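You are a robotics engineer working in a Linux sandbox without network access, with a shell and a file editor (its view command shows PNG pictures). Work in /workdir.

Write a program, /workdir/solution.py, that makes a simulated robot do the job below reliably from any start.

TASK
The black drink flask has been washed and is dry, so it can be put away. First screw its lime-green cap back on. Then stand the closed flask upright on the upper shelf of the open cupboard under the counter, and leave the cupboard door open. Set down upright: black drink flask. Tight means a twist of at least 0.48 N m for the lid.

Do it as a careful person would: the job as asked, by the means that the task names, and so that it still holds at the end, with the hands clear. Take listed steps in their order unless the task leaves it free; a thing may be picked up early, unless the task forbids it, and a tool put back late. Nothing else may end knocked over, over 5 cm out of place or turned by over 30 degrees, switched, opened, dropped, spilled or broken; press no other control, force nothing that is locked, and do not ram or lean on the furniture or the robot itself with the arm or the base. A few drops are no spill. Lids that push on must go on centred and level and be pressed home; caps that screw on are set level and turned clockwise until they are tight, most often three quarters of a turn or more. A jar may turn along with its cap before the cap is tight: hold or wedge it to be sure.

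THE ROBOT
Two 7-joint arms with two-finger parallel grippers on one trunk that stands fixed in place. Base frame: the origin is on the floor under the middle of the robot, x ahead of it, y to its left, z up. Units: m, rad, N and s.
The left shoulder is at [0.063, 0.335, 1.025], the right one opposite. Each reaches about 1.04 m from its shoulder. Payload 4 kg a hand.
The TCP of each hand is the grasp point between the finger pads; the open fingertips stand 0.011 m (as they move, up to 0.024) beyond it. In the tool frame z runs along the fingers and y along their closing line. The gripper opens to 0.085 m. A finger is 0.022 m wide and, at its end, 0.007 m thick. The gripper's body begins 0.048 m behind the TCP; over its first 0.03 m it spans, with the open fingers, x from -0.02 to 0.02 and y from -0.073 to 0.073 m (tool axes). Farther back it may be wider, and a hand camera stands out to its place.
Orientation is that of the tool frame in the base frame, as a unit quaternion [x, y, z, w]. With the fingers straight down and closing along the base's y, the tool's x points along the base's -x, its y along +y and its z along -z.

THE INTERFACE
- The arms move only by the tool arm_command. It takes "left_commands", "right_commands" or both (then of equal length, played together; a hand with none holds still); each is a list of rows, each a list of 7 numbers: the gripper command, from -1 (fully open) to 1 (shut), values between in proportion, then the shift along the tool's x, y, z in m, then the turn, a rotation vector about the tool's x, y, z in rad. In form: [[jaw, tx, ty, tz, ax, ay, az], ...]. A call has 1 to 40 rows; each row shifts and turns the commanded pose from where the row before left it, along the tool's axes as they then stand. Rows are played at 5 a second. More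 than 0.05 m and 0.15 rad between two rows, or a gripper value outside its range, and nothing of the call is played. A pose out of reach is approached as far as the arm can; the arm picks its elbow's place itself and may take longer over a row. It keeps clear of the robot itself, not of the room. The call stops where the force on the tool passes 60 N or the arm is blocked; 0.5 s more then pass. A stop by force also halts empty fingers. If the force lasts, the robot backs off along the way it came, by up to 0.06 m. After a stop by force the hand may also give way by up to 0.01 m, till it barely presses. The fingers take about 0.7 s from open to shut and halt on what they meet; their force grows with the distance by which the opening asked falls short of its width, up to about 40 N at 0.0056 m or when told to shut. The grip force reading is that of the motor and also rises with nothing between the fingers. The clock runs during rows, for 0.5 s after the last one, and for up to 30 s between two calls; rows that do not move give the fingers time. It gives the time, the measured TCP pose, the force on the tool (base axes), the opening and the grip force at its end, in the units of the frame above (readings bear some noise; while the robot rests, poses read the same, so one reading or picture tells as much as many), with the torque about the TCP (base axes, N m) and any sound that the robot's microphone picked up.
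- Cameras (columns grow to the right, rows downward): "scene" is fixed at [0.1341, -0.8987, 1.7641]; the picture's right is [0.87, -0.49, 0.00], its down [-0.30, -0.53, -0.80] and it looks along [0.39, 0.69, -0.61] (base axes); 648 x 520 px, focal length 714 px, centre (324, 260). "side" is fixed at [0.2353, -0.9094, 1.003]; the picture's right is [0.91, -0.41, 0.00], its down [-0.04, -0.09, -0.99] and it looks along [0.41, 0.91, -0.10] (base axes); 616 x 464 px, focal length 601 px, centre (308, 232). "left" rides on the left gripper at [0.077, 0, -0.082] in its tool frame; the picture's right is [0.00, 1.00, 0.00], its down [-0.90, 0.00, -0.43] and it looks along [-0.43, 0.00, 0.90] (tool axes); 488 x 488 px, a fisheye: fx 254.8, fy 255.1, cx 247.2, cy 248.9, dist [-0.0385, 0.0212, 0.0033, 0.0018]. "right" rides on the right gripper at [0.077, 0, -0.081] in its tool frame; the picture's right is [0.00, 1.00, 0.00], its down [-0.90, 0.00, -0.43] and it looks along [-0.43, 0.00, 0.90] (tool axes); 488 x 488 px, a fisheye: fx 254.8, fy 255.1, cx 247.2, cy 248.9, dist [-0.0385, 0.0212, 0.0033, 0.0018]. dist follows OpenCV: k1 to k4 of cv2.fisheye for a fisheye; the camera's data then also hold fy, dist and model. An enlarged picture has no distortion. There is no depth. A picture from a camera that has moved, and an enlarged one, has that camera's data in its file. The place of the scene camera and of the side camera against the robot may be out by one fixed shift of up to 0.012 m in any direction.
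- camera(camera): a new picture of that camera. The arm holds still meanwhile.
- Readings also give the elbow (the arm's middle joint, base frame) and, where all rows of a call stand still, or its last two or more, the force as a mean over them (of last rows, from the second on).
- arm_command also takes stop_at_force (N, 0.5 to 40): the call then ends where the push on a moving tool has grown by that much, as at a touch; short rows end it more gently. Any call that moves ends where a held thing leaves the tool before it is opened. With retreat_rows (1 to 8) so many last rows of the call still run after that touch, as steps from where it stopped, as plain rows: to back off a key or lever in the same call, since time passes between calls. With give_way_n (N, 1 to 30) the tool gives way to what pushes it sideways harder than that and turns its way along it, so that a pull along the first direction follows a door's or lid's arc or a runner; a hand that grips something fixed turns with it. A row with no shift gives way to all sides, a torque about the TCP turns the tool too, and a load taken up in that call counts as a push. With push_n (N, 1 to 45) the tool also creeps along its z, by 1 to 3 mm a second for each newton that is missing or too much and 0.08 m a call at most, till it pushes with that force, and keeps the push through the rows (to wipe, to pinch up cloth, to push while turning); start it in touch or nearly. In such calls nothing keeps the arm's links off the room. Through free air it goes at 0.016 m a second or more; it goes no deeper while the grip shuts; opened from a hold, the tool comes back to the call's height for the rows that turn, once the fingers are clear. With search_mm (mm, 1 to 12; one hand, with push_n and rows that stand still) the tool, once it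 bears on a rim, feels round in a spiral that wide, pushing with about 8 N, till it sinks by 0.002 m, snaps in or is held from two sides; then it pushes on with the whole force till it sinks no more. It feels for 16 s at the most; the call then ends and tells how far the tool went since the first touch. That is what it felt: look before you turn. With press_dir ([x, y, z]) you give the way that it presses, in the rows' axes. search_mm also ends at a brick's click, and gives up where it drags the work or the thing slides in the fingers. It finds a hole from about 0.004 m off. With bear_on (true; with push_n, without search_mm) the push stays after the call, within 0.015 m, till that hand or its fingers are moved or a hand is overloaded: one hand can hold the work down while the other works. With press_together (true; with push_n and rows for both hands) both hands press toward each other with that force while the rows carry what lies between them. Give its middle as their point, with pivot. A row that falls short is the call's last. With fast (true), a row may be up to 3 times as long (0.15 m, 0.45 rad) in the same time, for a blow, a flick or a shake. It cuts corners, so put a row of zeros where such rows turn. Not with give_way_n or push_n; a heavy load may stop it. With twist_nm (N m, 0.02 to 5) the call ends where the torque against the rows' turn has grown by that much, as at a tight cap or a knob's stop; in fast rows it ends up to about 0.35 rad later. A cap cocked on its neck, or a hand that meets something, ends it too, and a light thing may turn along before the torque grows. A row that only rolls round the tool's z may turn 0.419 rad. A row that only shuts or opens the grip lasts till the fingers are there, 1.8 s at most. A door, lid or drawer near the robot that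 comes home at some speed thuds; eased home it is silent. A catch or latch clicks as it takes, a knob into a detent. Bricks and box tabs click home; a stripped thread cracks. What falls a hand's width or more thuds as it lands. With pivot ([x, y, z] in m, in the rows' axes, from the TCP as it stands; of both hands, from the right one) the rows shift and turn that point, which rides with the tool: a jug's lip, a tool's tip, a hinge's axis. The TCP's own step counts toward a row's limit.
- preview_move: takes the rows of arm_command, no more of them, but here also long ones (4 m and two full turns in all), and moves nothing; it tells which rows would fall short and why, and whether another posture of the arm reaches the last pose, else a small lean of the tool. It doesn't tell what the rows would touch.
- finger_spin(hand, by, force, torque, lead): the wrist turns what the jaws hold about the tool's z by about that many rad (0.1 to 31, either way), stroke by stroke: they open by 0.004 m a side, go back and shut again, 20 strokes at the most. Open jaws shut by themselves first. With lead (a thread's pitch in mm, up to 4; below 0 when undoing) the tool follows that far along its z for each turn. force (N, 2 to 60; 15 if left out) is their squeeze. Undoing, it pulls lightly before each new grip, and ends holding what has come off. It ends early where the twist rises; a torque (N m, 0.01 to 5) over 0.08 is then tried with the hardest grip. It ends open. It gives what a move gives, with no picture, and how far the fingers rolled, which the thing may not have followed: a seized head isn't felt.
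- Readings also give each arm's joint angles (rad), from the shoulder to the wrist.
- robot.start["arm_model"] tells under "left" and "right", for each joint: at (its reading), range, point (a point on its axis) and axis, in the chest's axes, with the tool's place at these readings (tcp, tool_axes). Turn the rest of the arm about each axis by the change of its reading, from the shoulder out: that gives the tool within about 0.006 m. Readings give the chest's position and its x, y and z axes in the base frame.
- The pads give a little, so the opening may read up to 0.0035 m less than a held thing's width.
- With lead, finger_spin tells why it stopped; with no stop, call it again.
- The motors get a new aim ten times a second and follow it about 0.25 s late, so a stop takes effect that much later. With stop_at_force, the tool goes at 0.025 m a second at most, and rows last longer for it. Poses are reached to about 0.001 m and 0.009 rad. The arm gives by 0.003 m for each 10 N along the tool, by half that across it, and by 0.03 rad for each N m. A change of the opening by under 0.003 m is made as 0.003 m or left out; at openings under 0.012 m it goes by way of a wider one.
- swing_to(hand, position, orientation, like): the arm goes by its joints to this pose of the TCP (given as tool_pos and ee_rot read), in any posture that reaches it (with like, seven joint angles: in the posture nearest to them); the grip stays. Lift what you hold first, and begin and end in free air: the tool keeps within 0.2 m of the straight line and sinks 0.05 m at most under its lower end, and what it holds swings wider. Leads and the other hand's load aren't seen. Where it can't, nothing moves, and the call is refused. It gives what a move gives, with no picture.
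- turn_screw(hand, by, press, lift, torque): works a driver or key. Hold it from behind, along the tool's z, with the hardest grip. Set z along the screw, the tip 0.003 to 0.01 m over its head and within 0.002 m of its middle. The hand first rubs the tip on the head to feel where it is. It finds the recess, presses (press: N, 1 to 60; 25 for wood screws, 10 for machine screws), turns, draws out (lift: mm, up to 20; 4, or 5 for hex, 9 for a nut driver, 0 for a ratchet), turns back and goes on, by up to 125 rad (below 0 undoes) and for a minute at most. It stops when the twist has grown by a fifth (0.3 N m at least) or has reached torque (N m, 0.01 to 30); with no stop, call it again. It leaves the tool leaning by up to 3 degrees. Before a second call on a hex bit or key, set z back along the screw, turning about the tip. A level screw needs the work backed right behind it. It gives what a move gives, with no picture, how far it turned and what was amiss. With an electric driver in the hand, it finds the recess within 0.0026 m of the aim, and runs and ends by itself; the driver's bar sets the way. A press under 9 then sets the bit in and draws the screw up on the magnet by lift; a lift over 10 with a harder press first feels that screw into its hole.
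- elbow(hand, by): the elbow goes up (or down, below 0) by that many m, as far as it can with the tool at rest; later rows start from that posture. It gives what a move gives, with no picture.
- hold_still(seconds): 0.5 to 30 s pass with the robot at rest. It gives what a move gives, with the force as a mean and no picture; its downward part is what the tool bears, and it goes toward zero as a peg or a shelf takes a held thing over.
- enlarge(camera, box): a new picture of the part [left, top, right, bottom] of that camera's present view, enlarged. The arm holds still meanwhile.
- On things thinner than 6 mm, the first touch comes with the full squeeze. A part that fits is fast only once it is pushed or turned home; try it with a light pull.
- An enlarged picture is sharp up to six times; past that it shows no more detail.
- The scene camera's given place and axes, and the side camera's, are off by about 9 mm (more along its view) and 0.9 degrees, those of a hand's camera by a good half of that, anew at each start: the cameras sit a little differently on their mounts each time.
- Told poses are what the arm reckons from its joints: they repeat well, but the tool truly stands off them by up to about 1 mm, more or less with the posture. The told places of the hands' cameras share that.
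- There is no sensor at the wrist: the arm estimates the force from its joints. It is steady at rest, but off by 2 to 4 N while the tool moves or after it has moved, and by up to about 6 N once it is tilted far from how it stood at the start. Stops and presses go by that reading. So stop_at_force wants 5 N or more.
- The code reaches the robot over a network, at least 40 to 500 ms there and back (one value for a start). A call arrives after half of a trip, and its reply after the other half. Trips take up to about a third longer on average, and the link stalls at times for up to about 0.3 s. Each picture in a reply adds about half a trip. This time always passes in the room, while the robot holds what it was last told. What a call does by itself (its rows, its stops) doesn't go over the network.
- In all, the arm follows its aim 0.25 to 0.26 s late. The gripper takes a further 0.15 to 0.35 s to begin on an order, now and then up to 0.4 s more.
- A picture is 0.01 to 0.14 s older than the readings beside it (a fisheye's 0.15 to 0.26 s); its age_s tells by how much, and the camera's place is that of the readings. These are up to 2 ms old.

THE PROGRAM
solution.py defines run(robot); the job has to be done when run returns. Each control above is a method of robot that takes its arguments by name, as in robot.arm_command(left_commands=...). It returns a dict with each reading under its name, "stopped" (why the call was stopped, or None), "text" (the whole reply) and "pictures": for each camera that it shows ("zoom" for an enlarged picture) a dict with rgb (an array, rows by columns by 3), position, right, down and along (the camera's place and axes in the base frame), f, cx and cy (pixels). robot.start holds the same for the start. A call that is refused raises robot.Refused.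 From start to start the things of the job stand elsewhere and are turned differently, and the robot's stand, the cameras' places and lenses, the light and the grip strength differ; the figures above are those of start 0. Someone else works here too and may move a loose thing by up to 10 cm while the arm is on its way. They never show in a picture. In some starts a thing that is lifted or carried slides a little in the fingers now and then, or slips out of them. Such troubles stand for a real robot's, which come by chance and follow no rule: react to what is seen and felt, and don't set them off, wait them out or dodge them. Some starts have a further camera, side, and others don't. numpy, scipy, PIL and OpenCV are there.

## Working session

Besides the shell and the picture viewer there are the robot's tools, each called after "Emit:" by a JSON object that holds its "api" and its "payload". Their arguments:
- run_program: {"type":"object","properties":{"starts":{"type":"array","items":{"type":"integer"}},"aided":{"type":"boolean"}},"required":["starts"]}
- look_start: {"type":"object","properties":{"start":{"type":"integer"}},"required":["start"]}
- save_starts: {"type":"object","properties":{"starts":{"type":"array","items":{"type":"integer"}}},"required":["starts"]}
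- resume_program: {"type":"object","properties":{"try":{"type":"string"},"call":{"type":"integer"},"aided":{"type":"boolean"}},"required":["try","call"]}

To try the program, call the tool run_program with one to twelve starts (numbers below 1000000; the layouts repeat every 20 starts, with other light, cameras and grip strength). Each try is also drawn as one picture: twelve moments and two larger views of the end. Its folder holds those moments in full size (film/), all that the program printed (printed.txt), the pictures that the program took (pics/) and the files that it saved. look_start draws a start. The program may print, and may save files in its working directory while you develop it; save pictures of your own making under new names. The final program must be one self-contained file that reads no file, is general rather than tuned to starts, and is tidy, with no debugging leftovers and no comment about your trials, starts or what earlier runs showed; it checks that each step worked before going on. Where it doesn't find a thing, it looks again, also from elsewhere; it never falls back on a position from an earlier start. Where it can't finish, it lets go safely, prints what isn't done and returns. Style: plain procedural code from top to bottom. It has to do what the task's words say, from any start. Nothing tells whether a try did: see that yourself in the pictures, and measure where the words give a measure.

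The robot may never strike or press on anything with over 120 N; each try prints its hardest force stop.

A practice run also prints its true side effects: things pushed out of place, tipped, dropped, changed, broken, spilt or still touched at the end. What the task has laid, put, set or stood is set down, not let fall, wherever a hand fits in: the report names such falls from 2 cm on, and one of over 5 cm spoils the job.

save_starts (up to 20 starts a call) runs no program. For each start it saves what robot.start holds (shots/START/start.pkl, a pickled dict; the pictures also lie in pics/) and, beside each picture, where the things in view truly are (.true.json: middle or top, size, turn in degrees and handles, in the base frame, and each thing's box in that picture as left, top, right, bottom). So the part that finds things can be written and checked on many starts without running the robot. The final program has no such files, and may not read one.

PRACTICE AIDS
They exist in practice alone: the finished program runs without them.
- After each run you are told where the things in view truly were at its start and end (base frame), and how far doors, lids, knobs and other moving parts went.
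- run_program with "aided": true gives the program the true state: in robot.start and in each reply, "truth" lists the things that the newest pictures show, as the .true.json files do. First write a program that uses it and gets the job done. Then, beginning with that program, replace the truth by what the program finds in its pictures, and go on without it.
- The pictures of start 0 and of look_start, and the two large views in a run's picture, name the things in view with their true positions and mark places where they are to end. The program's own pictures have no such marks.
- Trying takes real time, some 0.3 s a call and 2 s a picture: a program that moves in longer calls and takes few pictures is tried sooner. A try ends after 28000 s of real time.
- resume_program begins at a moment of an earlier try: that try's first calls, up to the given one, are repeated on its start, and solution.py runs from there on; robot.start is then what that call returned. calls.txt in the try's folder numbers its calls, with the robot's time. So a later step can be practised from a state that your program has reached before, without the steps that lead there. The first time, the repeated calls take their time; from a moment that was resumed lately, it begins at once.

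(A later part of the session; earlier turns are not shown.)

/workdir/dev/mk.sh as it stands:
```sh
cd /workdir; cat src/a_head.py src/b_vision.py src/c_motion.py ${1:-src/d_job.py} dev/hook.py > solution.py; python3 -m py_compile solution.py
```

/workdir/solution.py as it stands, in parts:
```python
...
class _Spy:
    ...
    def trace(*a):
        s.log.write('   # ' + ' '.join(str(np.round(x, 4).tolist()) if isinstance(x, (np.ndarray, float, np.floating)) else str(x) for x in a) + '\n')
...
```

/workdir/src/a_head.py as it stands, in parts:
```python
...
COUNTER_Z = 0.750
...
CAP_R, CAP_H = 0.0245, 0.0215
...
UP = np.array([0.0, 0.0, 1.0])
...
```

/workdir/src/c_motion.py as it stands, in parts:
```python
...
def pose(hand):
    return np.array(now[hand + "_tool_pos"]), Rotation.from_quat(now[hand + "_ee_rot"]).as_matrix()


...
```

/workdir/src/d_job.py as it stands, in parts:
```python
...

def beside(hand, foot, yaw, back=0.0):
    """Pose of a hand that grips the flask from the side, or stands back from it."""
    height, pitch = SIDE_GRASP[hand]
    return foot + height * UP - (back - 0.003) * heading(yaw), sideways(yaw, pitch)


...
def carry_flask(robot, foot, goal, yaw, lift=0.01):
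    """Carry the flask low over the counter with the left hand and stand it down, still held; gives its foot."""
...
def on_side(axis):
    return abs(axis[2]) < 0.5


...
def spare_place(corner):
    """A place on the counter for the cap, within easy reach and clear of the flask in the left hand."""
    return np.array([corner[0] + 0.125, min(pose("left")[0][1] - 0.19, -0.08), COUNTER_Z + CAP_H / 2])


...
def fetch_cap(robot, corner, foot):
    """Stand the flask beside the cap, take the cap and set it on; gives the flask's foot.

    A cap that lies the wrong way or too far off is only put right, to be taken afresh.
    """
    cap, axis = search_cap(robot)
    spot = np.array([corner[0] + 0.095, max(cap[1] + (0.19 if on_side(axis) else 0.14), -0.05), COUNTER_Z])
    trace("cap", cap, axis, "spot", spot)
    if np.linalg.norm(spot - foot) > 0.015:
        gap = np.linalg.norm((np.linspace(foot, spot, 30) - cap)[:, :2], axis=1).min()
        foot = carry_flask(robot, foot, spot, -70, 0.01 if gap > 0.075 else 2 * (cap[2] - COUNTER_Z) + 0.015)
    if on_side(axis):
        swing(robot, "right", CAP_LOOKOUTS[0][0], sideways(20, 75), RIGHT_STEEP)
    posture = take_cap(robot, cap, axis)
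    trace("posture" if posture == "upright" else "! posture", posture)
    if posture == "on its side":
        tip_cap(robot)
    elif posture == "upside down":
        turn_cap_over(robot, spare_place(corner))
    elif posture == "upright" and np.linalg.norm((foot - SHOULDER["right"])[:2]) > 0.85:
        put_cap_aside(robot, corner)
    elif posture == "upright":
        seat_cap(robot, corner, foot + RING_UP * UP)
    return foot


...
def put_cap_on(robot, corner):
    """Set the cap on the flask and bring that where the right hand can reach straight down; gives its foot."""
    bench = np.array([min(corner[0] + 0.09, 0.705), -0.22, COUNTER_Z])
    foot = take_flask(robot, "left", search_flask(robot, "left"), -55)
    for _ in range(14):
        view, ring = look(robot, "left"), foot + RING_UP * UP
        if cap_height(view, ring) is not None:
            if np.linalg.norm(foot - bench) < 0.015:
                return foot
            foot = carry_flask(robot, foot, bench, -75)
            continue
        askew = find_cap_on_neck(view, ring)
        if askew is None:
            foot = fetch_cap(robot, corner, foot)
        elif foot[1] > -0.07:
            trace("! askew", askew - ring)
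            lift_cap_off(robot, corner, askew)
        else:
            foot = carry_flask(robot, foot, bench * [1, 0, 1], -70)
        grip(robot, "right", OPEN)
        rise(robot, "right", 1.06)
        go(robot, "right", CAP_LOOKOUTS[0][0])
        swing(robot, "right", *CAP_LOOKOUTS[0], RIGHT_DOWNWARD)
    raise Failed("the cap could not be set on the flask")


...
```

View /workdir/view/a.png

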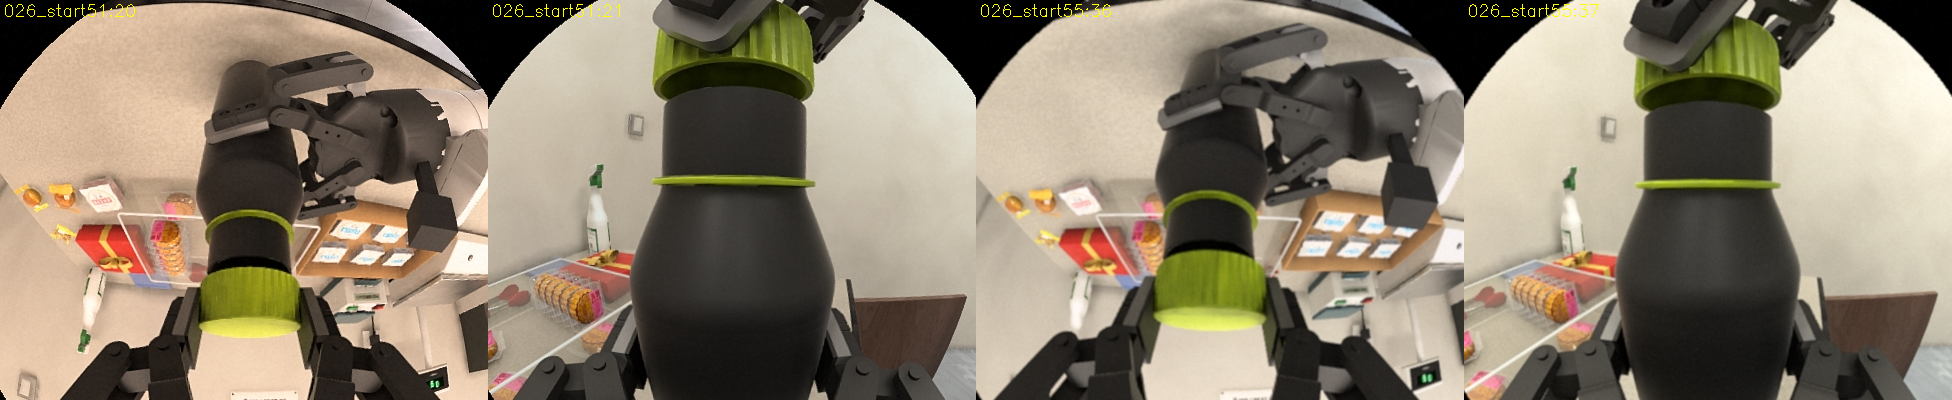

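```bash
cd /workdir && grep -h -o "heard: [a-z ,]*" runs/02[06]*/log.txt | sort | uniq -c; python3 - <<'EOF'
p='src/d_job.py'; s=open(p).read()
s=s.replace('''    spot = np.array([corner[0] + 0.095, max(cap[1] + (0.19 if on_side(axis) else 0.14), -0.05), COUNTER_Z])
''','''    spot = work_place(corner, 0.74, max(cap[1] + (0.19 if on_side(axis) else 0.14), -0.05))
''')
s=s.replace('''    bench = np.array([min(corner[0] + 0.09, 0.705), -0.22, COUNTER_Z])
''','''    bench = work_place(corner, 0.7, -0.22)
''')
s=s.replace("carry_flask(robot, foot, bench * [1, 0, 1], -70)","carry_flask(robot, foot, work_place(corner, 0.7, 0.0), -70)")
s=s.replace('''    return np.array([corner[0] + 0.125, min(pose("left")[0][1] - 0.19, -0.08), COUNTER_Z + CAP_H / 2])
''','''    return work_place(corner, 0.77, min(pose("left")[0][1] - 0.19, -0.08)) + CAP_H / 2 * UP
''')
s=s.replace('''def beside(hand''','''def work_place(corner, x, y):
    """The place nearest to (x, y) on the clear strip along the counter's front."""
    return np.array([np.clip(x, corner[0] + 0.055, corner[0] + 0.125), max(y, corner[1] + 0.1), COUNTER_Z])


def beside(hand''')
open(p,'w').write(s)
EOF
cat > dev/final.sh <<'EOF'
cd /workdir; cat src/a_head.py src/b_vision.py src/c_motion.py src/d_job.py | grep -v '^ *trace(' > solution.py; python3 -m py_compile solution.py; grep -n trace solution.py; awk 'length>120{print FILENAME": "FNR": "length}' solution.py; wc -l solution.py
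EOF
sh dev/final.sh; sed -n '/^# -* moving/,$p' solution.py
```

```text
      1 heard: thud
926 solution.py
# ---------------------------------------------------------------- moving

def sideways(yaw, pitch=0.0):
    """Tool axes with the fingers level (pitch above 0: dipped) and the camera on top; degrees."""
    return Rotation.from_euler("ZY", [yaw, pitch], degrees=True).as_matrix() @ [[0, 0, 1], [0, -1, 0], [1, 0, 0]]


def downward(yaw, tilt=0.0):
    """Tool axes with the fingers down (tilt above 0: reaching out) and the camera on the near side; degrees."""
    return sideways(yaw, 90 - tilt) * [-1, -1, 1]


SIDE_GRASP = {"left": (0.15, -10), "right": (0.122, 0)}  # height above the flask's foot, pitch
CAP_TILT = 35
CAP_DEPTH = 0.013  # how far beyond the TCP the cap's middle is held
LEFT_SIDEWAYS = [-0.91, 0.54, 0.0, 1.85, 1.91, -1.64, -0.71]
RIGHT_SIDEWAYS = [0.89, 0.52, 0.0, 2.21, -1.35, -1.48, 0.39]
RIGHT_DOWNWARD = [0.18, 0.11, -0.36, 1.88, 0.44, 0.74, 2.36]
RIGHT_STEEP = [0.18, 0.11, -0.36, 1.88, 0.44, 0.9, -0.78]
FLASK_LOOKOUTS = {
    "left": [([0.5, 0.42, 1.1], sideways(-55, 10)), ([0.6, 0.45, 1.1], sideways(-45, 20)),
             ([0.55, 0.15, 1.1], sideways(-60, 10))],
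    "right": [([0.52, -0.15, 1.1], sideways(-25, 15)), ([0.55, -0.15, 1.1], sideways(5, 15))]}
CAP_LOOKOUTS = [([0.5, -0.17, 1.05], downward(0, 30)), ([0.55, -0.3, 1.05], downward(-10, 30)),
                ([0.62, 0.0, 1.08], downward(10, 35))]


def jaw_for(opening):
    return 1 - 2 * opening / FULL_OPENING


def pose(hand):
    return np.array(now[hand + "_tool_pos"]), Rotation.from_quat(now[hand + "_ee_rot"]).as_matrix()


def hand_yaw(hand):
    return yaw_of(pose(hand)[1][:, 2])


def play(robot, hand, rows, **options):
    """Play rows with one hand; gives why the call was stopped, or None."""
    rows = [[float(v) for v in row] for row in rows]
    now.update(robot.arm_command(**{hand + "_commands": rows}, **options))
    jaws[hand] = rows[-1][0]
    return now["stopped"]


def rest(robot):
    now.update(robot.hold_still(seconds=0.5))


def move(robot, hand, position, rot=None, step=0.04, **options):
    """Go in a straight line, easing in and out; gives why the call was stopped, or None."""
    start, turned = pose(hand)
    shift = np.asarray(position) - start
    turn = Rotation.from_matrix(turned.T @ (turned if rot is None else rot)).as_rotvec()
    count = int(min(np.ceil(max(np.linalg.norm(shift) / step, np.linalg.norm(turn) / 0.13, 1)), 37))
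    shares = np.convolve(np.ones(count), [1, 1, 1]) / (3 * count)
    rows = []
    for share in shares:
        rows.append([jaws[hand], *(turned.T @ shift * share), *(turn * share)])
        turned = turned @ Rotation.from_rotvec(turn * share).as_matrix()
    return play(robot, hand, rows, **options)


def go(robot, hand, position, rot=None, step=0.04):
    """A move through free air that has to arrive."""
    stopped = move(robot, hand, position, rot, step)
    if stopped or np.linalg.norm(pose(hand)[0] - position) > 0.012:
        raise Failed(f"the {hand} hand did not get to {np.round(position, 3)} ({stopped or 'out of reach'})")


def rise(robot, hand, height):
    position = pose(hand)[0]
    if position[2] < height - 0.005:
        go(robot, hand, np.r_[position[:2], height])


def swing(robot, hand, position, rot, like):
    now.update(robot.swing_to(hand=hand, position=[float(v) for v in position],
                              orientation=Rotation.from_matrix(rot).as_quat().tolist(), like=like))
    if now["stopped"] or np.linalg.norm(pose(hand)[0] - position) > 0.02:
        raise Failed(f"the {hand} arm did not swing to {np.round(position, 3)}")


def grip(robot, hand, jaw):
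    """Work the fingers and give them time to settle."""
    if jaw != jaws[hand]:
        play(robot, hand, [[jaw, 0, 0, 0, 0, 0, 0]] * 4)


def holds(hand, radius):
    return jaws[hand] == SHUT and 2 * radius - 0.008 < now[hand + "_width"] < 2 * radius + 0.004


def look(robot, hand):
    rest(robot)
    picture = robot.camera(camera=hand)["pictures"][hand]
    return make_view(picture, *pose(hand), mount[hand])


# ---------------------------------------------------------------- handling the flask

def work_place(corner, x, y):
    """The place nearest to (x, y) on the clear strip along the counter's front."""
    return np.array([np.clip(x, corner[0] + 0.055, corner[0] + 0.125), max(y, corner[1] + 0.1), COUNTER_Z])


def beside(hand, foot, yaw, back=0.0):
    """Pose of a hand that grips the flask from the side, or stands back from it."""
    height, pitch = SIDE_GRASP[hand]
    return foot + height * UP - (back - 0.003) * heading(yaw), sideways(yaw, pitch)


def yaw_in_reach(hand, foot, yaw):
    """The yaw nearest to the one asked for at which that hand reaches the flask."""
    for yaw in np.linspace(yaw, yaw_of(foot - SHOULDER[hand]), 10):
        position, rot = beside(hand, foot, yaw)
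        if np.linalg.norm(position - HAND_LENGTH * rot[:, 2] - SHOULDER[hand]) < WRIST_REACH:
            break
    return yaw


def back_off(robot, hand, distance):
    """Open the fingers and draw them straight back from the flask."""
    grip(robot, hand, OPEN)
    held.pop(hand, None)
    go(robot, hand, pose(hand)[0] - distance * heading(hand_yaw(hand)), step=0.02)


def search_flask(robot, hand):
    """Look for the flask from where the hand is, then from other places; gives its foot."""
    for place in [None] + FLASK_LOOKOUTS[hand]:
        if place is not None:
            rise(robot, hand, 1.08)
            go(robot, hand, *place)
        foot = find_flask(look(robot, hand))
        if foot is not None:
            return foot
    raise Failed("the flask is not to be seen standing on the counter")


def take_flask(robot, hand, foot, yaw):
    """Close in on the standing flask, looking again at each step, and grip it; gives its foot."""
    stand_offs, allowed = (0.14, 0.06, 0.025, 0.0), (0.02, 0.008, 0.006, 0.004)
    grip(robot, hand, OPEN)
    stage = 0
    for _ in range(24):
        if stage == 0:
            yaw = yaw_in_reach(hand, foot, yaw)
        position, rot = beside(hand, foot, yaw, stand_offs[stage])
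        if pose(hand)[0][2] > position[2] + 0.1:
            go(robot, hand, np.r_[position[:2], max(pose(hand)[0][2], 1.08)], rot)
        go(robot, hand, position, rot, 0.04 if stage == 0 else 0.02)
        view = look(robot, hand)
        if stage < 2:
            seen = find_flask(view, foot)
        else:
            ring = find_ring(view, foot + RING_UP * UP)
            standing = ring is not None and abs(ring[2] - COUNTER_Z - RING_UP) < 0.005
            seen = np.r_[ring[:2], COUNTER_Z] if standing else None
        if seen is not None and np.linalg.norm(seen - foot) < allowed[stage]:
            foot, stage = seen, stage + 1
            if stage < len(stand_offs):
                continue
            grip(robot, hand, SHUT)
            view = look(robot, hand)
            ring = find_ring(view, foot + RING_UP * UP)
            if holds(hand, FLASK_R) and ring is not None:
                held[hand] = (ring - view["tcp"]) @ view["rot"]
                return np.r_[ring[:2], COUNTER_Z]
            stage -= 1
        if stage > 0:
            back_off(robot, hand, stand_offs[0] - stand_offs[stage])
        foot = seen if seen is not None else search_flask(robot, hand)
        stage = 0
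    raise Failed("the flask could not be gripped")


def flask_slide(robot, hand):
    """How far the flask's neck has moved in the hand (base axes); unseen, it counts as slid right down."""
    view = look(robot, hand)
    expected = view["tcp"] + view["rot"] @ held[hand]
    ring = find_ring(view, expected) if holds(hand, FLASK_R) else None
    return -0.08 * UP if ring is None else ring - expected


def flask_lean(slide):
    """The turn (a rotation vector) that would set the flask in the right hand upright again after that slide."""
    above_grip = max(RING_UP - SIDE_GRASP["right"][0] + slide[2], 0.05)
    return np.cross(unit(np.r_[slide[:2], above_grip]), UP)


def lower(robot, hand, floor):
    """Lower the hand until the flask stands on the surface at that height; tells whether it touched."""
    goal = np.r_[pose(hand)[0][:2], floor + SIDE_GRASP[hand][0] - 0.008]
    return move(robot, hand, goal, step=0.005, stop_at_force=7) is not None


def regrasp(robot, hand):
    """Stand a flask that has slid on the counter and take it afresh; gives its foot."""
    if now[hand + "_width"] > 0.02:
        lower(robot, hand, COUNTER_Z)
    back_off(robot, hand, 0.1)
    return take_flask(robot, hand, search_flask(robot, hand), hand_yaw(hand))


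def carry_flask(robot, foot, goal, yaw, lift=0.01):
    """Carry the flask low over the counter with the left hand and stand it down, still held; gives its foot."""
    yaw = yaw_in_reach("left", goal, yaw)
    for _ in range(12):
        start_yaw = hand_yaw("left")
        legs = int(np.ceil(np.linalg.norm(goal - foot) / 0.08))
        for share in np.linspace(0, 1, legs + 1):
            place = foot + share * (goal - foot) + lift * UP
            stopped = move(robot, "left", *beside("left", place, start_yaw + share * (yaw - start_yaw)), step=0.015)
            if stopped or np.linalg.norm(flask_slide(robot, "left")) > 0.003:
                break
        else:
            lower(robot, "left", COUNTER_Z)
            slide = flask_slide(robot, "left")
            if np.linalg.norm(slide) < 0.002:
                position, rot = pose("left")
                return np.r_[(position + rot @ held["left"] + slide)[:2], COUNTER_Z]
        foot = regrasp(robot, "left")
        if np.linalg.norm(goal - foot) < 0.008 and abs(yaw - hand_yaw("left")) < 5:
            return foot
    raise Failed("the flask keeps slipping in the fingers")


def carry_to_shelf(robot, corner, foot, spot):
    """Carry the flask with the right hand over the counter's edge, down and in to just above the spot.

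    The hand makes up for what the flask slides down in the fingers, as far as there is room under the
    counter. If it slides more, leans or meets something, it is brought back. Tells whether it got there.
    """
    edge, high, low = corner[0], COUNTER_Z + 0.01, SHELF_Z + 0.009
    inward = np.interp(spot[1] - corner[1], [0.16, 0.39], [-20, 0])
    free, guarded = {"step": 0.03}, {"step": 0.005, "stop_at_force": 8}
    # Each stop on the way: the flask's foot, the hand's yaw, the pace and the slide that can be put up with.
    way = [([foot[0], foot[1], high], hand_yaw("right"), {"step": 0.01}, 0.003),
           ([edge - 0.06, foot[1], high], -25, free, 0.025),
           ([edge - 0.06, spot[1], low], -25, free, 0.025),
           ([edge + 0.038, spot[1], low], inward, free, 0.025),
           ([edge + 0.078, spot[1], low], inward, guarded, 0.04),
           ([spot[0], spot[1], low], inward, guarded, 0.04)]
    sag = 0.0
    for reached, (place, yaw, pace, allowed) in enumerate(way):
        stopped = move(robot, "right", *beside("right", place + sag * UP, yaw), **pace)
        slide = flask_slide(robot, "right")
        if stopped or np.linalg.norm(flask_lean(slide)) > 0.16 or -slide[2] > allowed:
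            break
        if reached == len(way) - 1:
            return True
        if min(-slide[2], 0.025) > sag + 0.002:
            sag = min(-slide[2], 0.025)
            go(robot, "right", *beside("right", place + sag * UP, yaw), step=0.01)
    for place, yaw, _, _ in way[1:reached][::-1]:
        go(robot, "right", *beside("right", place + sag * UP, yaw), step=0.03)
    if reached > 0:
        slide = flask_slide(robot, "right")
        for place, yaw, _, _ in (way[1], way[0]):
            position, rot = beside("right", place + (0.01 - slide[2]) * UP, yaw)
            go(robot, "right", position, Rotation.from_rotvec(flask_lean(slide)).as_matrix() @ rot, step=0.03)
    return False


# ---------------------------------------------------------------- handling the cap

def search_cap(robot):
    """Look for the cap from above, then from other places; gives its middle and axis."""
    for place in CAP_LOOKOUTS:
        rise(robot, "right", 1.03)
        go(robot, "right", *place)
        found = find_cap(look(robot, "right"))
        if found is not None:
            return found
    found = find_cap(look(robot, "left"))
    if found is None:
        raise Failed("the cap is not to be seen on the counter")
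    return found


def on_side(axis):
    return abs(axis[2]) < 0.5


def around_cap(middle, rot):
    """Pose of the right hand with the cap between its fingertips."""
    return middle + 0.002 * UP - CAP_DEPTH * rot[:, 2], rot


def cap_in_hand(view):
    """Middle and axis of the level cap between the right hand's fingers, or None."""
    guess = view["tcp"] + CAP_DEPTH * view["rot"][:, 2]
    fits = discs_near(view, guess, CAP_R, CAP_H, lean=0.3) if holds("right", CAP_R) else []
    return fits[0] if fits else None


def take_cap(robot, cap, axis):
    """Close in on the cap, looking again at each step, and grip it.

    Gives how it was found: "upright", "upside down" or "on its side"; None if it was not gripped.
    """
    lying, posture = on_side(axis), None
    grip(robot, "right", OPEN)
    for above, allowed in ((0.1, 0.02), (0.03, 0.008), (0.0, 0.005)):
        if lying:
            rot = sideways(np.clip((yaw_of(axis) + 67) % 180 - 67, -45, 90), 75)
        else:
            rot = downward(yaw_of(cap - SHOULDER["right"]) - 15, CAP_TILT)
        position, _ = around_cap(cap + above * UP, rot)
        if above > 0.05:
            go(robot, "right", np.r_[position[:2], max(pose("right")[0][2], position[2])], rot)
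        go(robot, "right", position, rot, 0.04 if above > 0.05 else 0.02)
        view = look(robot, "right")
        seen = find_cap(view)
        if seen is None or on_side(seen[1]) != lying or np.linalg.norm(seen[0] - cap) > allowed:
            return None
        cap, axis = seen
        if above > 0:
            posture = "on its side" if lying else "upside down" if open_side_up(view, cap) else "upright"
    grip(robot, "right", SHUT)
    move(robot, "right", position + 0.012 * UP, step=0.01)
    if posture == "upright":
        found = cap_in_hand(look(robot, "right"))
        good = found and np.linalg.norm(found[0] - cap - 0.012 * UP) < 0.005 and found[1][2] > np.cos(0.12)
    else:
        good = holds("right", CAP_R)
    if not good:
        set_cap_down(robot, cap, rot)
    return posture if good else None


def set_cap_down(robot, middle, rot, jaw=OPEN):
    """Bring the held cap low to that place, let it down onto the counter and let go; tells whether it got there."""
    position, _ = around_cap(middle, rot)
    arrived = not move(robot, "right", position + 0.025 * UP, rot, step=0.02) and now["right_width"] > 0.015
    if arrived:
        move(robot, "right", position - 0.003 * UP, step=0.005, stop_at_force=7)
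    grip(robot, "right", jaw if arrived else OPEN)
    return arrived


def spare_place(corner):
    """A place on the counter for the cap, within easy reach and clear of the flask in the left hand."""
    return work_place(corner, 0.77, min(pose("left")[0][1] - 0.19, -0.08)) + CAP_H / 2 * UP


def put_cap_aside(robot, corner):
    place, (position, rot) = spare_place(corner), pose("right")
    move(robot, "right", position + 0.025 * UP, step=0.02)
    move(robot, "right", np.r_[place[:2], position[2] + 0.025], step=0.03)
    set_cap_down(robot, place, rot)


def tip_cap(robot):
    """Tip a cap that is held on its side towards the hand, past its balance, and let it settle on a face."""
    position, rot = pose("right")
    middle = position + CAP_DEPTH * rot[:, 2]
    set_cap_down(robot, np.r_[middle[:2], COUNTER_Z + CAP_R], sideways(hand_yaw("right"), 28))


def turn_cap_over(robot, place):
    """Turn a cap that is held upside down: a half roll of the hand lays it on its side, a new grip tips it on."""
    yaw = yaw_of(place - SHOULDER["right"]) - 15
    lying = np.r_[place[:2], COUNTER_Z + CAP_R]
    if (move(robot, "right", *around_cap(lying + 0.025 * UP, downward(yaw, CAP_TILT)), step=0.02)
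            or play(robot, "right", [[SHUT, 0, 0, 0, 0, 0, np.pi / 16]] * 16)):
        return
    if set_cap_down(robot, lying, sideways(yaw, CAP_TILT), jaw_for(2 * CAP_R + 0.008)):
        go(robot, "right", *around_cap(lying, sideways(yaw, 75)))
        grip(robot, "right", SHUT)
        tip_cap(robot)


def cap_miss(robot, ring):
    """How far the held cap's middle is from the ring's, and the cap's axis; None if the cap is gone.

    Each hand's camera tells best what lies across its view, so the two are put together.
    """
    right, left = look(robot, "right"), look(robot, "left")
    found = cap_in_hand(right)
    if found is None:
        return None
    cap, axis = found
    rows, values = [0.1 * np.eye(2)], [0.1 * (cap - ring)[:2]]
    from_left = discs_near(left, cap, CAP_R, CAP_H, lean=0.1, lower_half=True)
    for view, caps in ((right, [cap]), (left, [middle for middle, _ in from_left if abs(middle[2] - cap[2]) < 0.008])):
        neck = find_ring(view, ring)
        if caps and neck is not None and abs(neck[2] - ring[2]) < 0.008:
            across = unit(np.cross(neck - view["position"], UP))[:2]
            rows.append([across])
            values.append([across @ (caps[0] - neck)[:2]])
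    miss = np.linalg.lstsq(np.vstack(rows), np.concatenate(values), rcond=None)[0]
    return np.r_[miss, cap[2] - ring[2]], axis


def lower_cap(robot, ring):
    """Bring the held cap level over the neck and let it down onto the thread; tells whether it went down."""
    hover = CAP_ON_RIM + 0.007
    position, rot = pose("right")
    goal, _ = around_cap(ring + (hover + 0.005) * UP, rot)
    if move(robot, "right", np.r_[position[:2], goal[2]], step=0.045) or move(robot, "right", goal, step=0.035):
        return False
    for _ in range(6):
        found = cap_miss(robot, ring)
        if found is None:
            return False
        miss, axis = found
        position, rot = pose("right")
        if np.linalg.norm(miss[:2]) < 0.001 and axis[2] > np.cos(0.06):
            break
        level = Rotation.from_rotvec(np.cross(axis, UP) * (axis[2] < np.cos(0.06))).as_matrix()
        move(robot, "right", ring + hover * UP + level @ (position - ring - miss), level @ rot, step=0.01)
        miss[2] = hover
    position, rot = pose("right")
    seated = position - (miss[2] - CAP_ON_THREAD) * UP
    move(robot, "right", seated - 0.003 * UP, step=0.004, stop_at_force=6)
    if pose("right")[0][2] > seated[2] + 0.006:
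        play(robot, "right", [[SHUT, 0, 0, 0, 0, 0, 0]] * 5, push_n=8, search_mm=4, press_dir=(-UP @ rot).tolist())
    return pose("right")[0][2] < seated[2] + 0.006


def seat_cap(robot, corner, ring):
    """Set the held cap on the flask's thread; if it won't go down, put it back on the counter."""
    for _ in range(3):
        if lower_cap(robot, ring) or not holds("right", CAP_R):
            return
    put_cap_aside(robot, corner)


def lift_cap_off(robot, corner, cap):
    """Take a cap that hangs askew off the flask's neck and put it on the counter."""
    position, rot = around_cap(cap, downward(yaw_of(cap - SHOULDER["right"]) - 15, CAP_TILT))
    go(robot, "right", position + 0.07 * UP - 0.03 * rot[:, 2], rot)
    move(robot, "right", position, step=0.005, stop_at_force=7)
    grip(robot, "right", SHUT)
    if not move(robot, "right", position + 0.02 * UP, step=0.005, stop_at_force=8):
        put_cap_aside(robot, corner)


def fetch_cap(robot, corner, foot):
    """Stand the flask beside the cap, take the cap and set it on; gives the flask's foot.

    A cap that lies the wrong way or too far off is only put right, to be taken afresh.
    """
    cap, axis = search_cap(robot)
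    spot = work_place(corner, 0.74, max(cap[1] + (0.19 if on_side(axis) else 0.14), -0.05))
    if np.linalg.norm(spot - foot) > 0.015:
        gap = np.linalg.norm((np.linspace(foot, spot, 30) - cap)[:, :2], axis=1).min()
        foot = carry_flask(robot, foot, spot, -70, 0.01 if gap > 0.075 else 2 * (cap[2] - COUNTER_Z) + 0.015)
    if on_side(axis):
        swing(robot, "right", CAP_LOOKOUTS[0][0], sideways(20, 75), RIGHT_STEEP)
    posture = take_cap(robot, cap, axis)
    if posture == "on its side":
        tip_cap(robot)
    elif posture == "upside down":
        turn_cap_over(robot, spare_place(corner))
    elif posture == "upright" and np.linalg.norm((foot - SHOULDER["right"])[:2]) > 0.85:
        put_cap_aside(robot, corner)
    elif posture == "upright":
        seat_cap(robot, corner, foot + RING_UP * UP)
    return foot


# ---------------------------------------------------------------- the steps of the job

def survey(robot):
    """Raise both hands, work out their cameras' places and find the counter's corner."""
    first = {hand: make_view(robot.start["pictures"][hand], *pose(hand), np.zeros(3)) for hand in SHOULDER}
    go(robot, "right", *CAP_LOOKOUTS[0])
    swing(robot, "left", *FLASK_LOOKOUTS["left"][0], LEFT_SIDEWAYS)
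    for hand in SHOULDER:
        mount[hand] = np.zeros(3)
        mount[hand] = mount_shift([look(robot, hand), first[hand]])
    for place in CAP_LOOKOUTS:
        go(robot, "right", *place)
        corner = find_corner(look(robot, "right"))
        if corner is not None:
            return corner
    raise Failed("the counter's edge is not to be seen")


def put_cap_on(robot, corner):
    """Set the cap on the flask and bring that where the right hand can reach straight down; gives its foot."""
    bench = work_place(corner, 0.7, -0.22)
    foot = take_flask(robot, "left", search_flask(robot, "left"), -55)
    for _ in range(14):
        view, ring = look(robot, "left"), foot + RING_UP * UP
        if cap_height(view, ring) is not None:
            if np.linalg.norm(foot - bench) < 0.015:
                return foot
            foot = carry_flask(robot, foot, bench, -75)
            continue
        askew = find_cap_on_neck(view, ring)
        if askew is None:
            foot = fetch_cap(robot, corner, foot)
        elif foot[1] > -0.07:
            lift_cap_off(robot, corner, askew)
        else:
            foot = carry_flask(robot, foot, work_place(corner, 0.7, 0.0), -70)
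        grip(robot, "right", OPEN)
        rise(robot, "right", 1.06)
        go(robot, "right", CAP_LOOKOUTS[0][0])
        swing(robot, "right", *CAP_LOOKOUTS[0], RIGHT_DOWNWARD)
    raise Failed("the cap could not be set on the flask")


def tighten_cap(robot, foot):
    """Screw the cap down until a fresh grip turns it no further at the set torque."""
    ring = foot + RING_UP * UP
    loose = cap_height(look(robot, "left"), ring) or CAP_ON_THREAD
    go(robot, "right", ring + [-0.08, 0, 0.1], downward(0, 15))
    go(robot, "right", ring + (CAP_ON_THREAD + 0.04) * UP, downward(0))
    go(robot, "right", ring + (CAP_ON_THREAD + 0.012) * UP, step=0.01)
    for _ in range(5):
        now.update(robot.finger_spin(hand="right", by=12, force=20, torque=TORQUE, lead=PITCH_MM))
        tight = "torque asked" in (now["stopped"] or "") and abs(now["fingers rolled"]) < 0.15
        if tight:
            break
    play(robot, "right", [[OPEN, 0, 0, 0, 0, 0, 0]] * 4)
    go(robot, "right", ring + 0.06 * UP, step=0.02)
    screwed = cap_height(look(robot, "left"), ring)
    if not tight or screwed is None or screwed > loose - 0.001:
        raise Failed("the cap did not screw down tight")


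def choose_spot(robot, corner):
    """Look into the cupboard with the empty right hand; gives a free place on the upper shelf."""
    for aside, yaw in ((0.29, -15), (0.34, -20), (0.24, -10)):
        outside = corner + [-0.07, aside]
        go(robot, "right", np.r_[outside, pose("right")[0][2]], sideways(-25, 15))
        go(robot, "right", np.r_[outside, 0.58], sideways(yaw, 20))
        spot = find_free_spot(look(robot, "right"), corner)
        if spot is not None:
            go(robot, "right", np.r_[outside, 0.88], sideways(-25, 0))
            return spot
    raise Failed("no free place is to be seen on the shelf")


def put_away(robot, corner, foot):
    """Take the closed flask with the right hand and stand it on the upper shelf."""
    go(robot, "right", [0.52, -0.2, 1.12])
    back_off(robot, "left", 0.1)
    go(robot, "left", *FLASK_LOOKOUTS["left"][0])
    swing(robot, "right", [0.52, -0.2, 1.1], sideways(-25), RIGHT_SIDEWAYS)
    spot = choose_spot(robot, corner)
    foot = take_flask(robot, "right", foot, -25)
    for _ in range(6):
        if carry_to_shelf(robot, corner, foot, spot):
            break
        foot = regrasp(robot, "right")
    else:
        raise Failed("the flask could not be brought into the cupboard")
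    if not lower(robot, "right", SHELF_Z):
        raise Failed("the flask did not touch down on the shelf")
    back_off(robot, "right", 0.06)
    ring = find_ring(look(robot, "right"), spot + RING_UP * UP)
    go(robot, "right", *beside("right", np.r_[corner[0] - 0.06, spot[1:]], -25))
    if ring is None or abs(ring[2] - SHELF_Z - RING_UP) > 0.006 or np.linalg.norm((ring - spot)[:2]) > 0.03:
        raise Failed("the flask is not to be seen upright on the shelf")


def let_go(robot, corner):
    """Set down what the hands still hold, where something bears it, and draw them back."""
    if holds("right", CAP_R):
        put_cap_aside(robot, corner)
        rise(robot, "right", 1.05)
    for hand in list(held):
        position = pose(hand)[0]
        floor, front = (COUNTER_Z, 0.0) if position[2] > COUNTER_Z else (SHELF_Z, SHELF_FROM_CORNER[0])
        if position[0] > corner[0] + front + 0.02 or not holds(hand, FLASK_R):
            lower(robot, hand, floor)
            back_off(robot, hand, 0.08)
        else:
            print("The flask is still held, as there is nothing under it to stand it on.")


def run(robot):
    now.update(robot.start)
    jaws.update(left=OPEN, right=OPEN)
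    held.clear()
    corner, to_do = None, "the cap is not on tight and the flask is not put away"
    try:
        corner = survey(robot)
        foot = put_cap_on(robot, corner)
        tighten_cap(robot, foot)
        to_do = "the flask is closed but not put away"
        put_away(robot, corner, foot)
        print("Done: the cap is tight and the flask stands on the upper shelf.")
    except (Failed, robot.Refused) as why:
        print(f"Not done: {to_do} ({why}).")
        try:
            let_go(robot, corner)
        except (Failed, robot.Refused) as why:
            print(f"The hands are not clear ({why}).")
```

```bash
cd /workdir && ls -la && wc -l solution.py && cat dev/final.sh && sed -n 1,200p solution.py
```

```text
total 84
drwxr-xr-x 10 agent agent  4096 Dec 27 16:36 .
drwxr-xr-x 22 root  root   4096 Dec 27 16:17 ..
drwxr-xr-x  2 agent agent  4096 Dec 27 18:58 __pycache__
drwxr-xr-x  3 agent agent  4096 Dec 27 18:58 dev
drwxr-xr-x  2 agent agent  4096 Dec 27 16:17 pics
drwxr-xr-x 68 agent agent  4096 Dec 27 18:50 runs
drwxr-xr-x 22 agent agent  4096 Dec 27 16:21 shots
-rw-r--r--  1 agent agent 42715 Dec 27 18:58 solution.py
drwxr-xr-x  2 agent agent  4096 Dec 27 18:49 src
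drwxr-xr-x  3 agent agent  4096 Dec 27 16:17 start0
drwxr-xr-x  2 agent agent  4096 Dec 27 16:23 view
926 solution.py
cd /workdir; cat src/a_head.py src/b_vision.py src/c_motion.py src/d_job.py | grep -v '^ *trace(' > solution.py; python3 -m py_compile solution.py; grep -n trace solution.py; awk 'length>120{print FILENAME": "FNR": "length}' solution.py; wc -l solution.py
"""Screw the lime cap onto the black flask, then stand the flask on the upper cupboard shelf.

The left hand holds the flask on the counter while the right hand seats and tightens the cap.
The right hand then takes the flask from the side and sets it on a free part of the shelf.
"""
import cv2
import numpy as np
from scipy.linalg import null_space
from scipy.ndimage import gaussian_filter, map_coordinates
from scipy.optimize import least_squares, minimize
from scipy.spatial.transform import Rotation

# Sizes of the furniture and of the things (m).
COUNTER_Z = 0.750
SHELF_Z = 0.444
SHELF_FROM_CORNER = np.array([0.082, 0.063])  # the shelf's front right corner from the counter's
FLASK_R, BODY_H, NECK_R = 0.034, 0.183, 0.022
RING_R, RING_H, RING_UP = 0.0245, 0.003, 0.211
CAP_R, CAP_H = 0.0245, 0.0215
CAP_ON_RIM, CAP_ON_THREAD = 0.0325, 0.0175  # the cap's middle above the ring
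PITCH_MM = 4.0
TORQUE = 0.68

# The robot.
SHOULDER = {"left": np.array([0.063, 0.335, 1.025]), "right": np.array([0.063, -0.335, 1.025])}
WRIST_REACH, HAND_LENGTH = 0.7, 0.31
FULL_OPENING = 0.085
OPEN, SHUT = -1.0, 1.0
UP = np.array([0.0, 0.0, 1.0])

now = {}  # the latest readings
jaws = {}  # each hand's last gripper command
mount = {}  # how far each hand's camera sits from its told place
held = {}  # for a hand that holds the flask, where its ring was in the tool's axes when it was gripped


class Failed(Exception):
    """A step did not work and cannot be put right."""


# ---------------------------------------------------------------- pictures

def unit(vector):
    return vector / np.linalg.norm(vector)


def heading(yaw):
    """Level unit vector at that many degrees from the base's x."""
    return np.array([np.cos(np.radians(yaw)), np.sin(np.radians(yaw)), 0.0])


def yaw_of(vector):
    return np.degrees(np.arctan2(vector[1], vector[0]))


def project(view, points):
    """Pixel (column, row) of points in the base frame."""
    c = (np.asarray(points) - view["position"]) @ view["axes"].T
    r = np.maximum(np.hypot(c[..., 0], c[..., 1]), 1e-9)
    t = np.arctan2(r, c[..., 2])
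    scale = t * np.polyval(np.r_[view["dist"][::-1], 1.0], t * t) / r
    return c[..., :2] * scale[..., None] * view["f"] + view["centre"]


def rays(view, pixels):
    """Unit rays in the base frame through pixels (column, row)."""
    xy = (np.asarray(pixels, float) - view["centre"]) / view["f"]
    bent = np.maximum(np.linalg.norm(xy, axis=-1), 1e-9)
    t = bent.copy()
    for _ in range(8):
        t = bent / np.polyval(np.r_[view["dist"][::-1], 1.0], np.minimum(t, 1.2) ** 2)
    return np.concatenate([xy * (np.sin(t) / bent)[..., None], np.cos(t)[..., None]], -1) @ view["axes"]


def sample(view, image, points):
    """Values of an image at points in the base frame; NaN where they are out of view."""
    uv = project(view, points)
    return map_coordinates(image, [uv[..., 1], uv[..., 0]], order=1, cval=np.nan)


def make_view(picture, tcp, rot, shift):
    """A hand camera's picture, white balanced, with its place corrected by the mount's shift."""
    axes = np.array([picture["right"], picture["down"], picture["along"]], float)
    view = {"position": np.asarray(picture["position"]) + shift @ axes, "axes": axes, "tcp": tcp, "rot": rot,
            "f": np.array([picture["f"], picture["fy"]]), "dist": np.asarray(picture["dist"]),
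            "centre": np.array([picture["cx"], picture["cy"]]) - 0.5}
    rgb = picture["rgb"].astype(np.float32)
    high, low = rgb.max(2), rgb.min(2)
    plain = (high - low < 0.33 * high) & (high >= np.percentile(high, 65))
    view["rgb"] = rgb / np.median(rgb[plain], axis=0)
    view["grey"] = gaussian_filter(view["rgb"].mean(2), 0.6)

    # The scene is what lies inside the lens's circle and is not behind the fingers or the palm.
    pixels = np.dstack(np.meshgrid(np.arange(rgb.shape[1]), np.arange(rgb.shape[0])))
    view["rays"] = rays(view, pixels)
    eye, d = (view["position"] - tcp) @ rot, view["rays"] @ rot
    hit = eye + d * (eye[0] / np.maximum(-d[..., 0], 1e-6))[..., None]
    hand = (hit[..., 2] < -0.035) | ((hit[..., 2] < 0.03) & (abs(hit[..., 1]) > 0.036) & (abs(hit[..., 1]) < 0.12))
    view["lens"] = np.linalg.norm(pixels - view["centre"], axis=2) < 0.57 * rgb.shape[1]
    view["scene"] = np.where(view["lens"] & ~hand, 1.0, np.nan)
    return view


def polish(score, start, step):
    """The parameters near start that give the best score."""
    simplex = start + np.vstack([np.zeros(len(start)), step * np.eye(len(start))])
    return minimize(lambda p: -score(p[None])[0], start, method="Nelder-Mead",
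                    options={"initial_simplex": simplex, "xatol": 2e-5}).x


def grid(*ranges):
    return np.stack(np.meshgrid(*[np.arange(*r) for r in ranges], indexing="ij"), -1).reshape(-1, len(ranges))


def mount_shift(views):
    """How far the camera sits from its told place, from the outline of the open finger pads."""
    points, outward = [], []
    for side in (-1, 1):
        y = side * FULL_OPENING / 2
        for t in np.linspace(0, 1, 8):
            points += [[0.014 * t - 0.007, y, 0.011], [-0.011, y, 0.026 * t - 0.02]]
            outward += [[0, -0.7 * side, 0.7], [0, -side, 0]]
        for t in np.linspace(0.002, 0.005, 4):
            points.append([0.0105, y + side * t, 0.0105])
            outward.append([0, 0, 1])
    view = views[0]
    points, outward = view["tcp"] + np.array(points) @ view["rot"].T, np.array(outward) @ view["rot"].T
    brightest = np.max([np.minimum(v["grey"], 1.0) for v in views], axis=0)

    def score(shifts, width):
        moved = points - (shifts @ view["axes"])[:, None]
        step = sample(view, brightest, moved + width * outward) - sample(view, brightest, moved - width * outward)
        return np.nan_to_num(step).mean(1)

    shifts = grid((-0.02, 0.021, 0.001), (-0.02, 0.021, 0.001), (-0.034, 0.035, 0.002))
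    return polish(lambda s: score(s, 0.0006), shifts[np.argmax(score(shifts, 0.0012))], 0.001)


def patches(mask):
    _, labels = cv2.connectedComponents(mask.astype(np.uint8))
    return [labels == k for k in np.flatnonzero(np.bincount(labels.ravel()) >= 12) if k > 0]


def lime_blobs(view):
    """The lime-green patches of a picture as masks, the largest first."""
    hue, saturation, value = cv2.split(cv2.cvtColor(cv2.GaussianBlur(view["rgb"], (0, 0), 0.6), cv2.COLOR_RGB2HSV))
    chroma = saturation * value
    wide = (hue > 57) & (hue < 95) & (saturation > 0.3) & (chroma > 0.07) & view["lens"]
    sure = wide & (hue > 63.5) & (hue < 82) & (saturation > 0.45)
    wide &= chroma > 0.45 * cv2.dilate(chroma * wide, np.ones((3, 3)))
    blobs = []
    for patch in patches(wide):
        if sure[patch].mean() > 0.15:
            # What the lime parts light up around them is much paler than they are.
            blobs += patches(patch & (chroma > 0.45 * np.median(chroma[patch & sure])))
    return sorted(blobs, key=lambda blob: -blob.sum())


def fit_disc(view, blob, guess, radius, height, spread=0.05, axis=UP, lean=1e-4, lower_half=False, on_neck=False):
    """Fit the outline of a short cylinder to a patch: its middle, its axis and the misfit (m).

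    spread (m) and lean (rad) say how far the middle may be from the guess and the axis from the one given.
    Of a part on the flask's neck only the near side is taken to show.
    """
    seen = view["rays"][blob]
    ahead = unit(seen.mean(0))
    right = unit(np.cross(ahead, UP))
    angles = np.linspace(np.pi, 2 * np.pi, 17) if lower_half else np.linspace(0, 2 * np.pi, 32, endpoint=False)
    ways = np.outer(np.cos(angles), right) + np.outer(np.sin(angles), np.cross(right, ahead))
    reach = seen @ ways.T / (seen @ ahead)[:, None]
    inner = cv2.erode(view["lens"].astype(np.uint8), np.ones((5, 5)), borderValue=0)[blob] > 0
    whole = inner[reach.argmax(0)]
    turn = np.linspace(0, 2 * np.pi, 90, endpoint=False)
    circle = radius * np.c_[np.cos(turn), np.sin(turn)] @ null_space([axis]).T
    rims = np.vstack([circle - height / 2 * axis, circle + height / 2 * axis])
    if on_neck:
        rims = rims[rims @ np.cross(UP, right) < 0.1 * radius]

    def misfit(p):
        d = p[:3] + Rotation.from_rotvec(p[3:]).apply(rims) - view["position"]
        return ((d @ ways.T / (d @ ahead)[:, None]).max(0) - reach.max(0))[whole] * view["f"][0] - 0.4

    start = np.r_[guess, np.zeros(3)]
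    sigma = np.r_[np.broadcast_to(spread, 3), np.broadcast_to(lean, 3)]
    p = least_squares(lambda q: np.r_[np.arcsinh(2 * misfit(q)), (q - start) / sigma], start,
                      x_scale=np.minimum(sigma, 0.01), max_nfev=60).x
    error = np.percentile(abs(misfit(p)), 75) if whole.sum() >= 6 else np.inf
    distance = np.linalg.norm(p[:3] - view["position"])
    return p[:3], Rotation.from_rotvec(p[3:]).apply(axis), error * distance / view["f"][0]


def discs_near(view, guess, radius, height, **options):
    """Middle and axis of each lime patch that fits such a cylinder close to the guess."""
    fits = [fit_disc(view, blob, guess, radius, height, **options) for blob in lime_blobs(view)[:4]
            if unit(view["rays"][blob].mean(0)) @ unit(guess - view["position"]) > 0.7]
    return [(middle, axis) for middle, axis, error in fits if error < 0.001 and np.linalg.norm(middle - guess) < 0.05]


def find_ring(view, guess):
    """Middle of the lime ring under the flask's thread, seen from close by, or None."""
```

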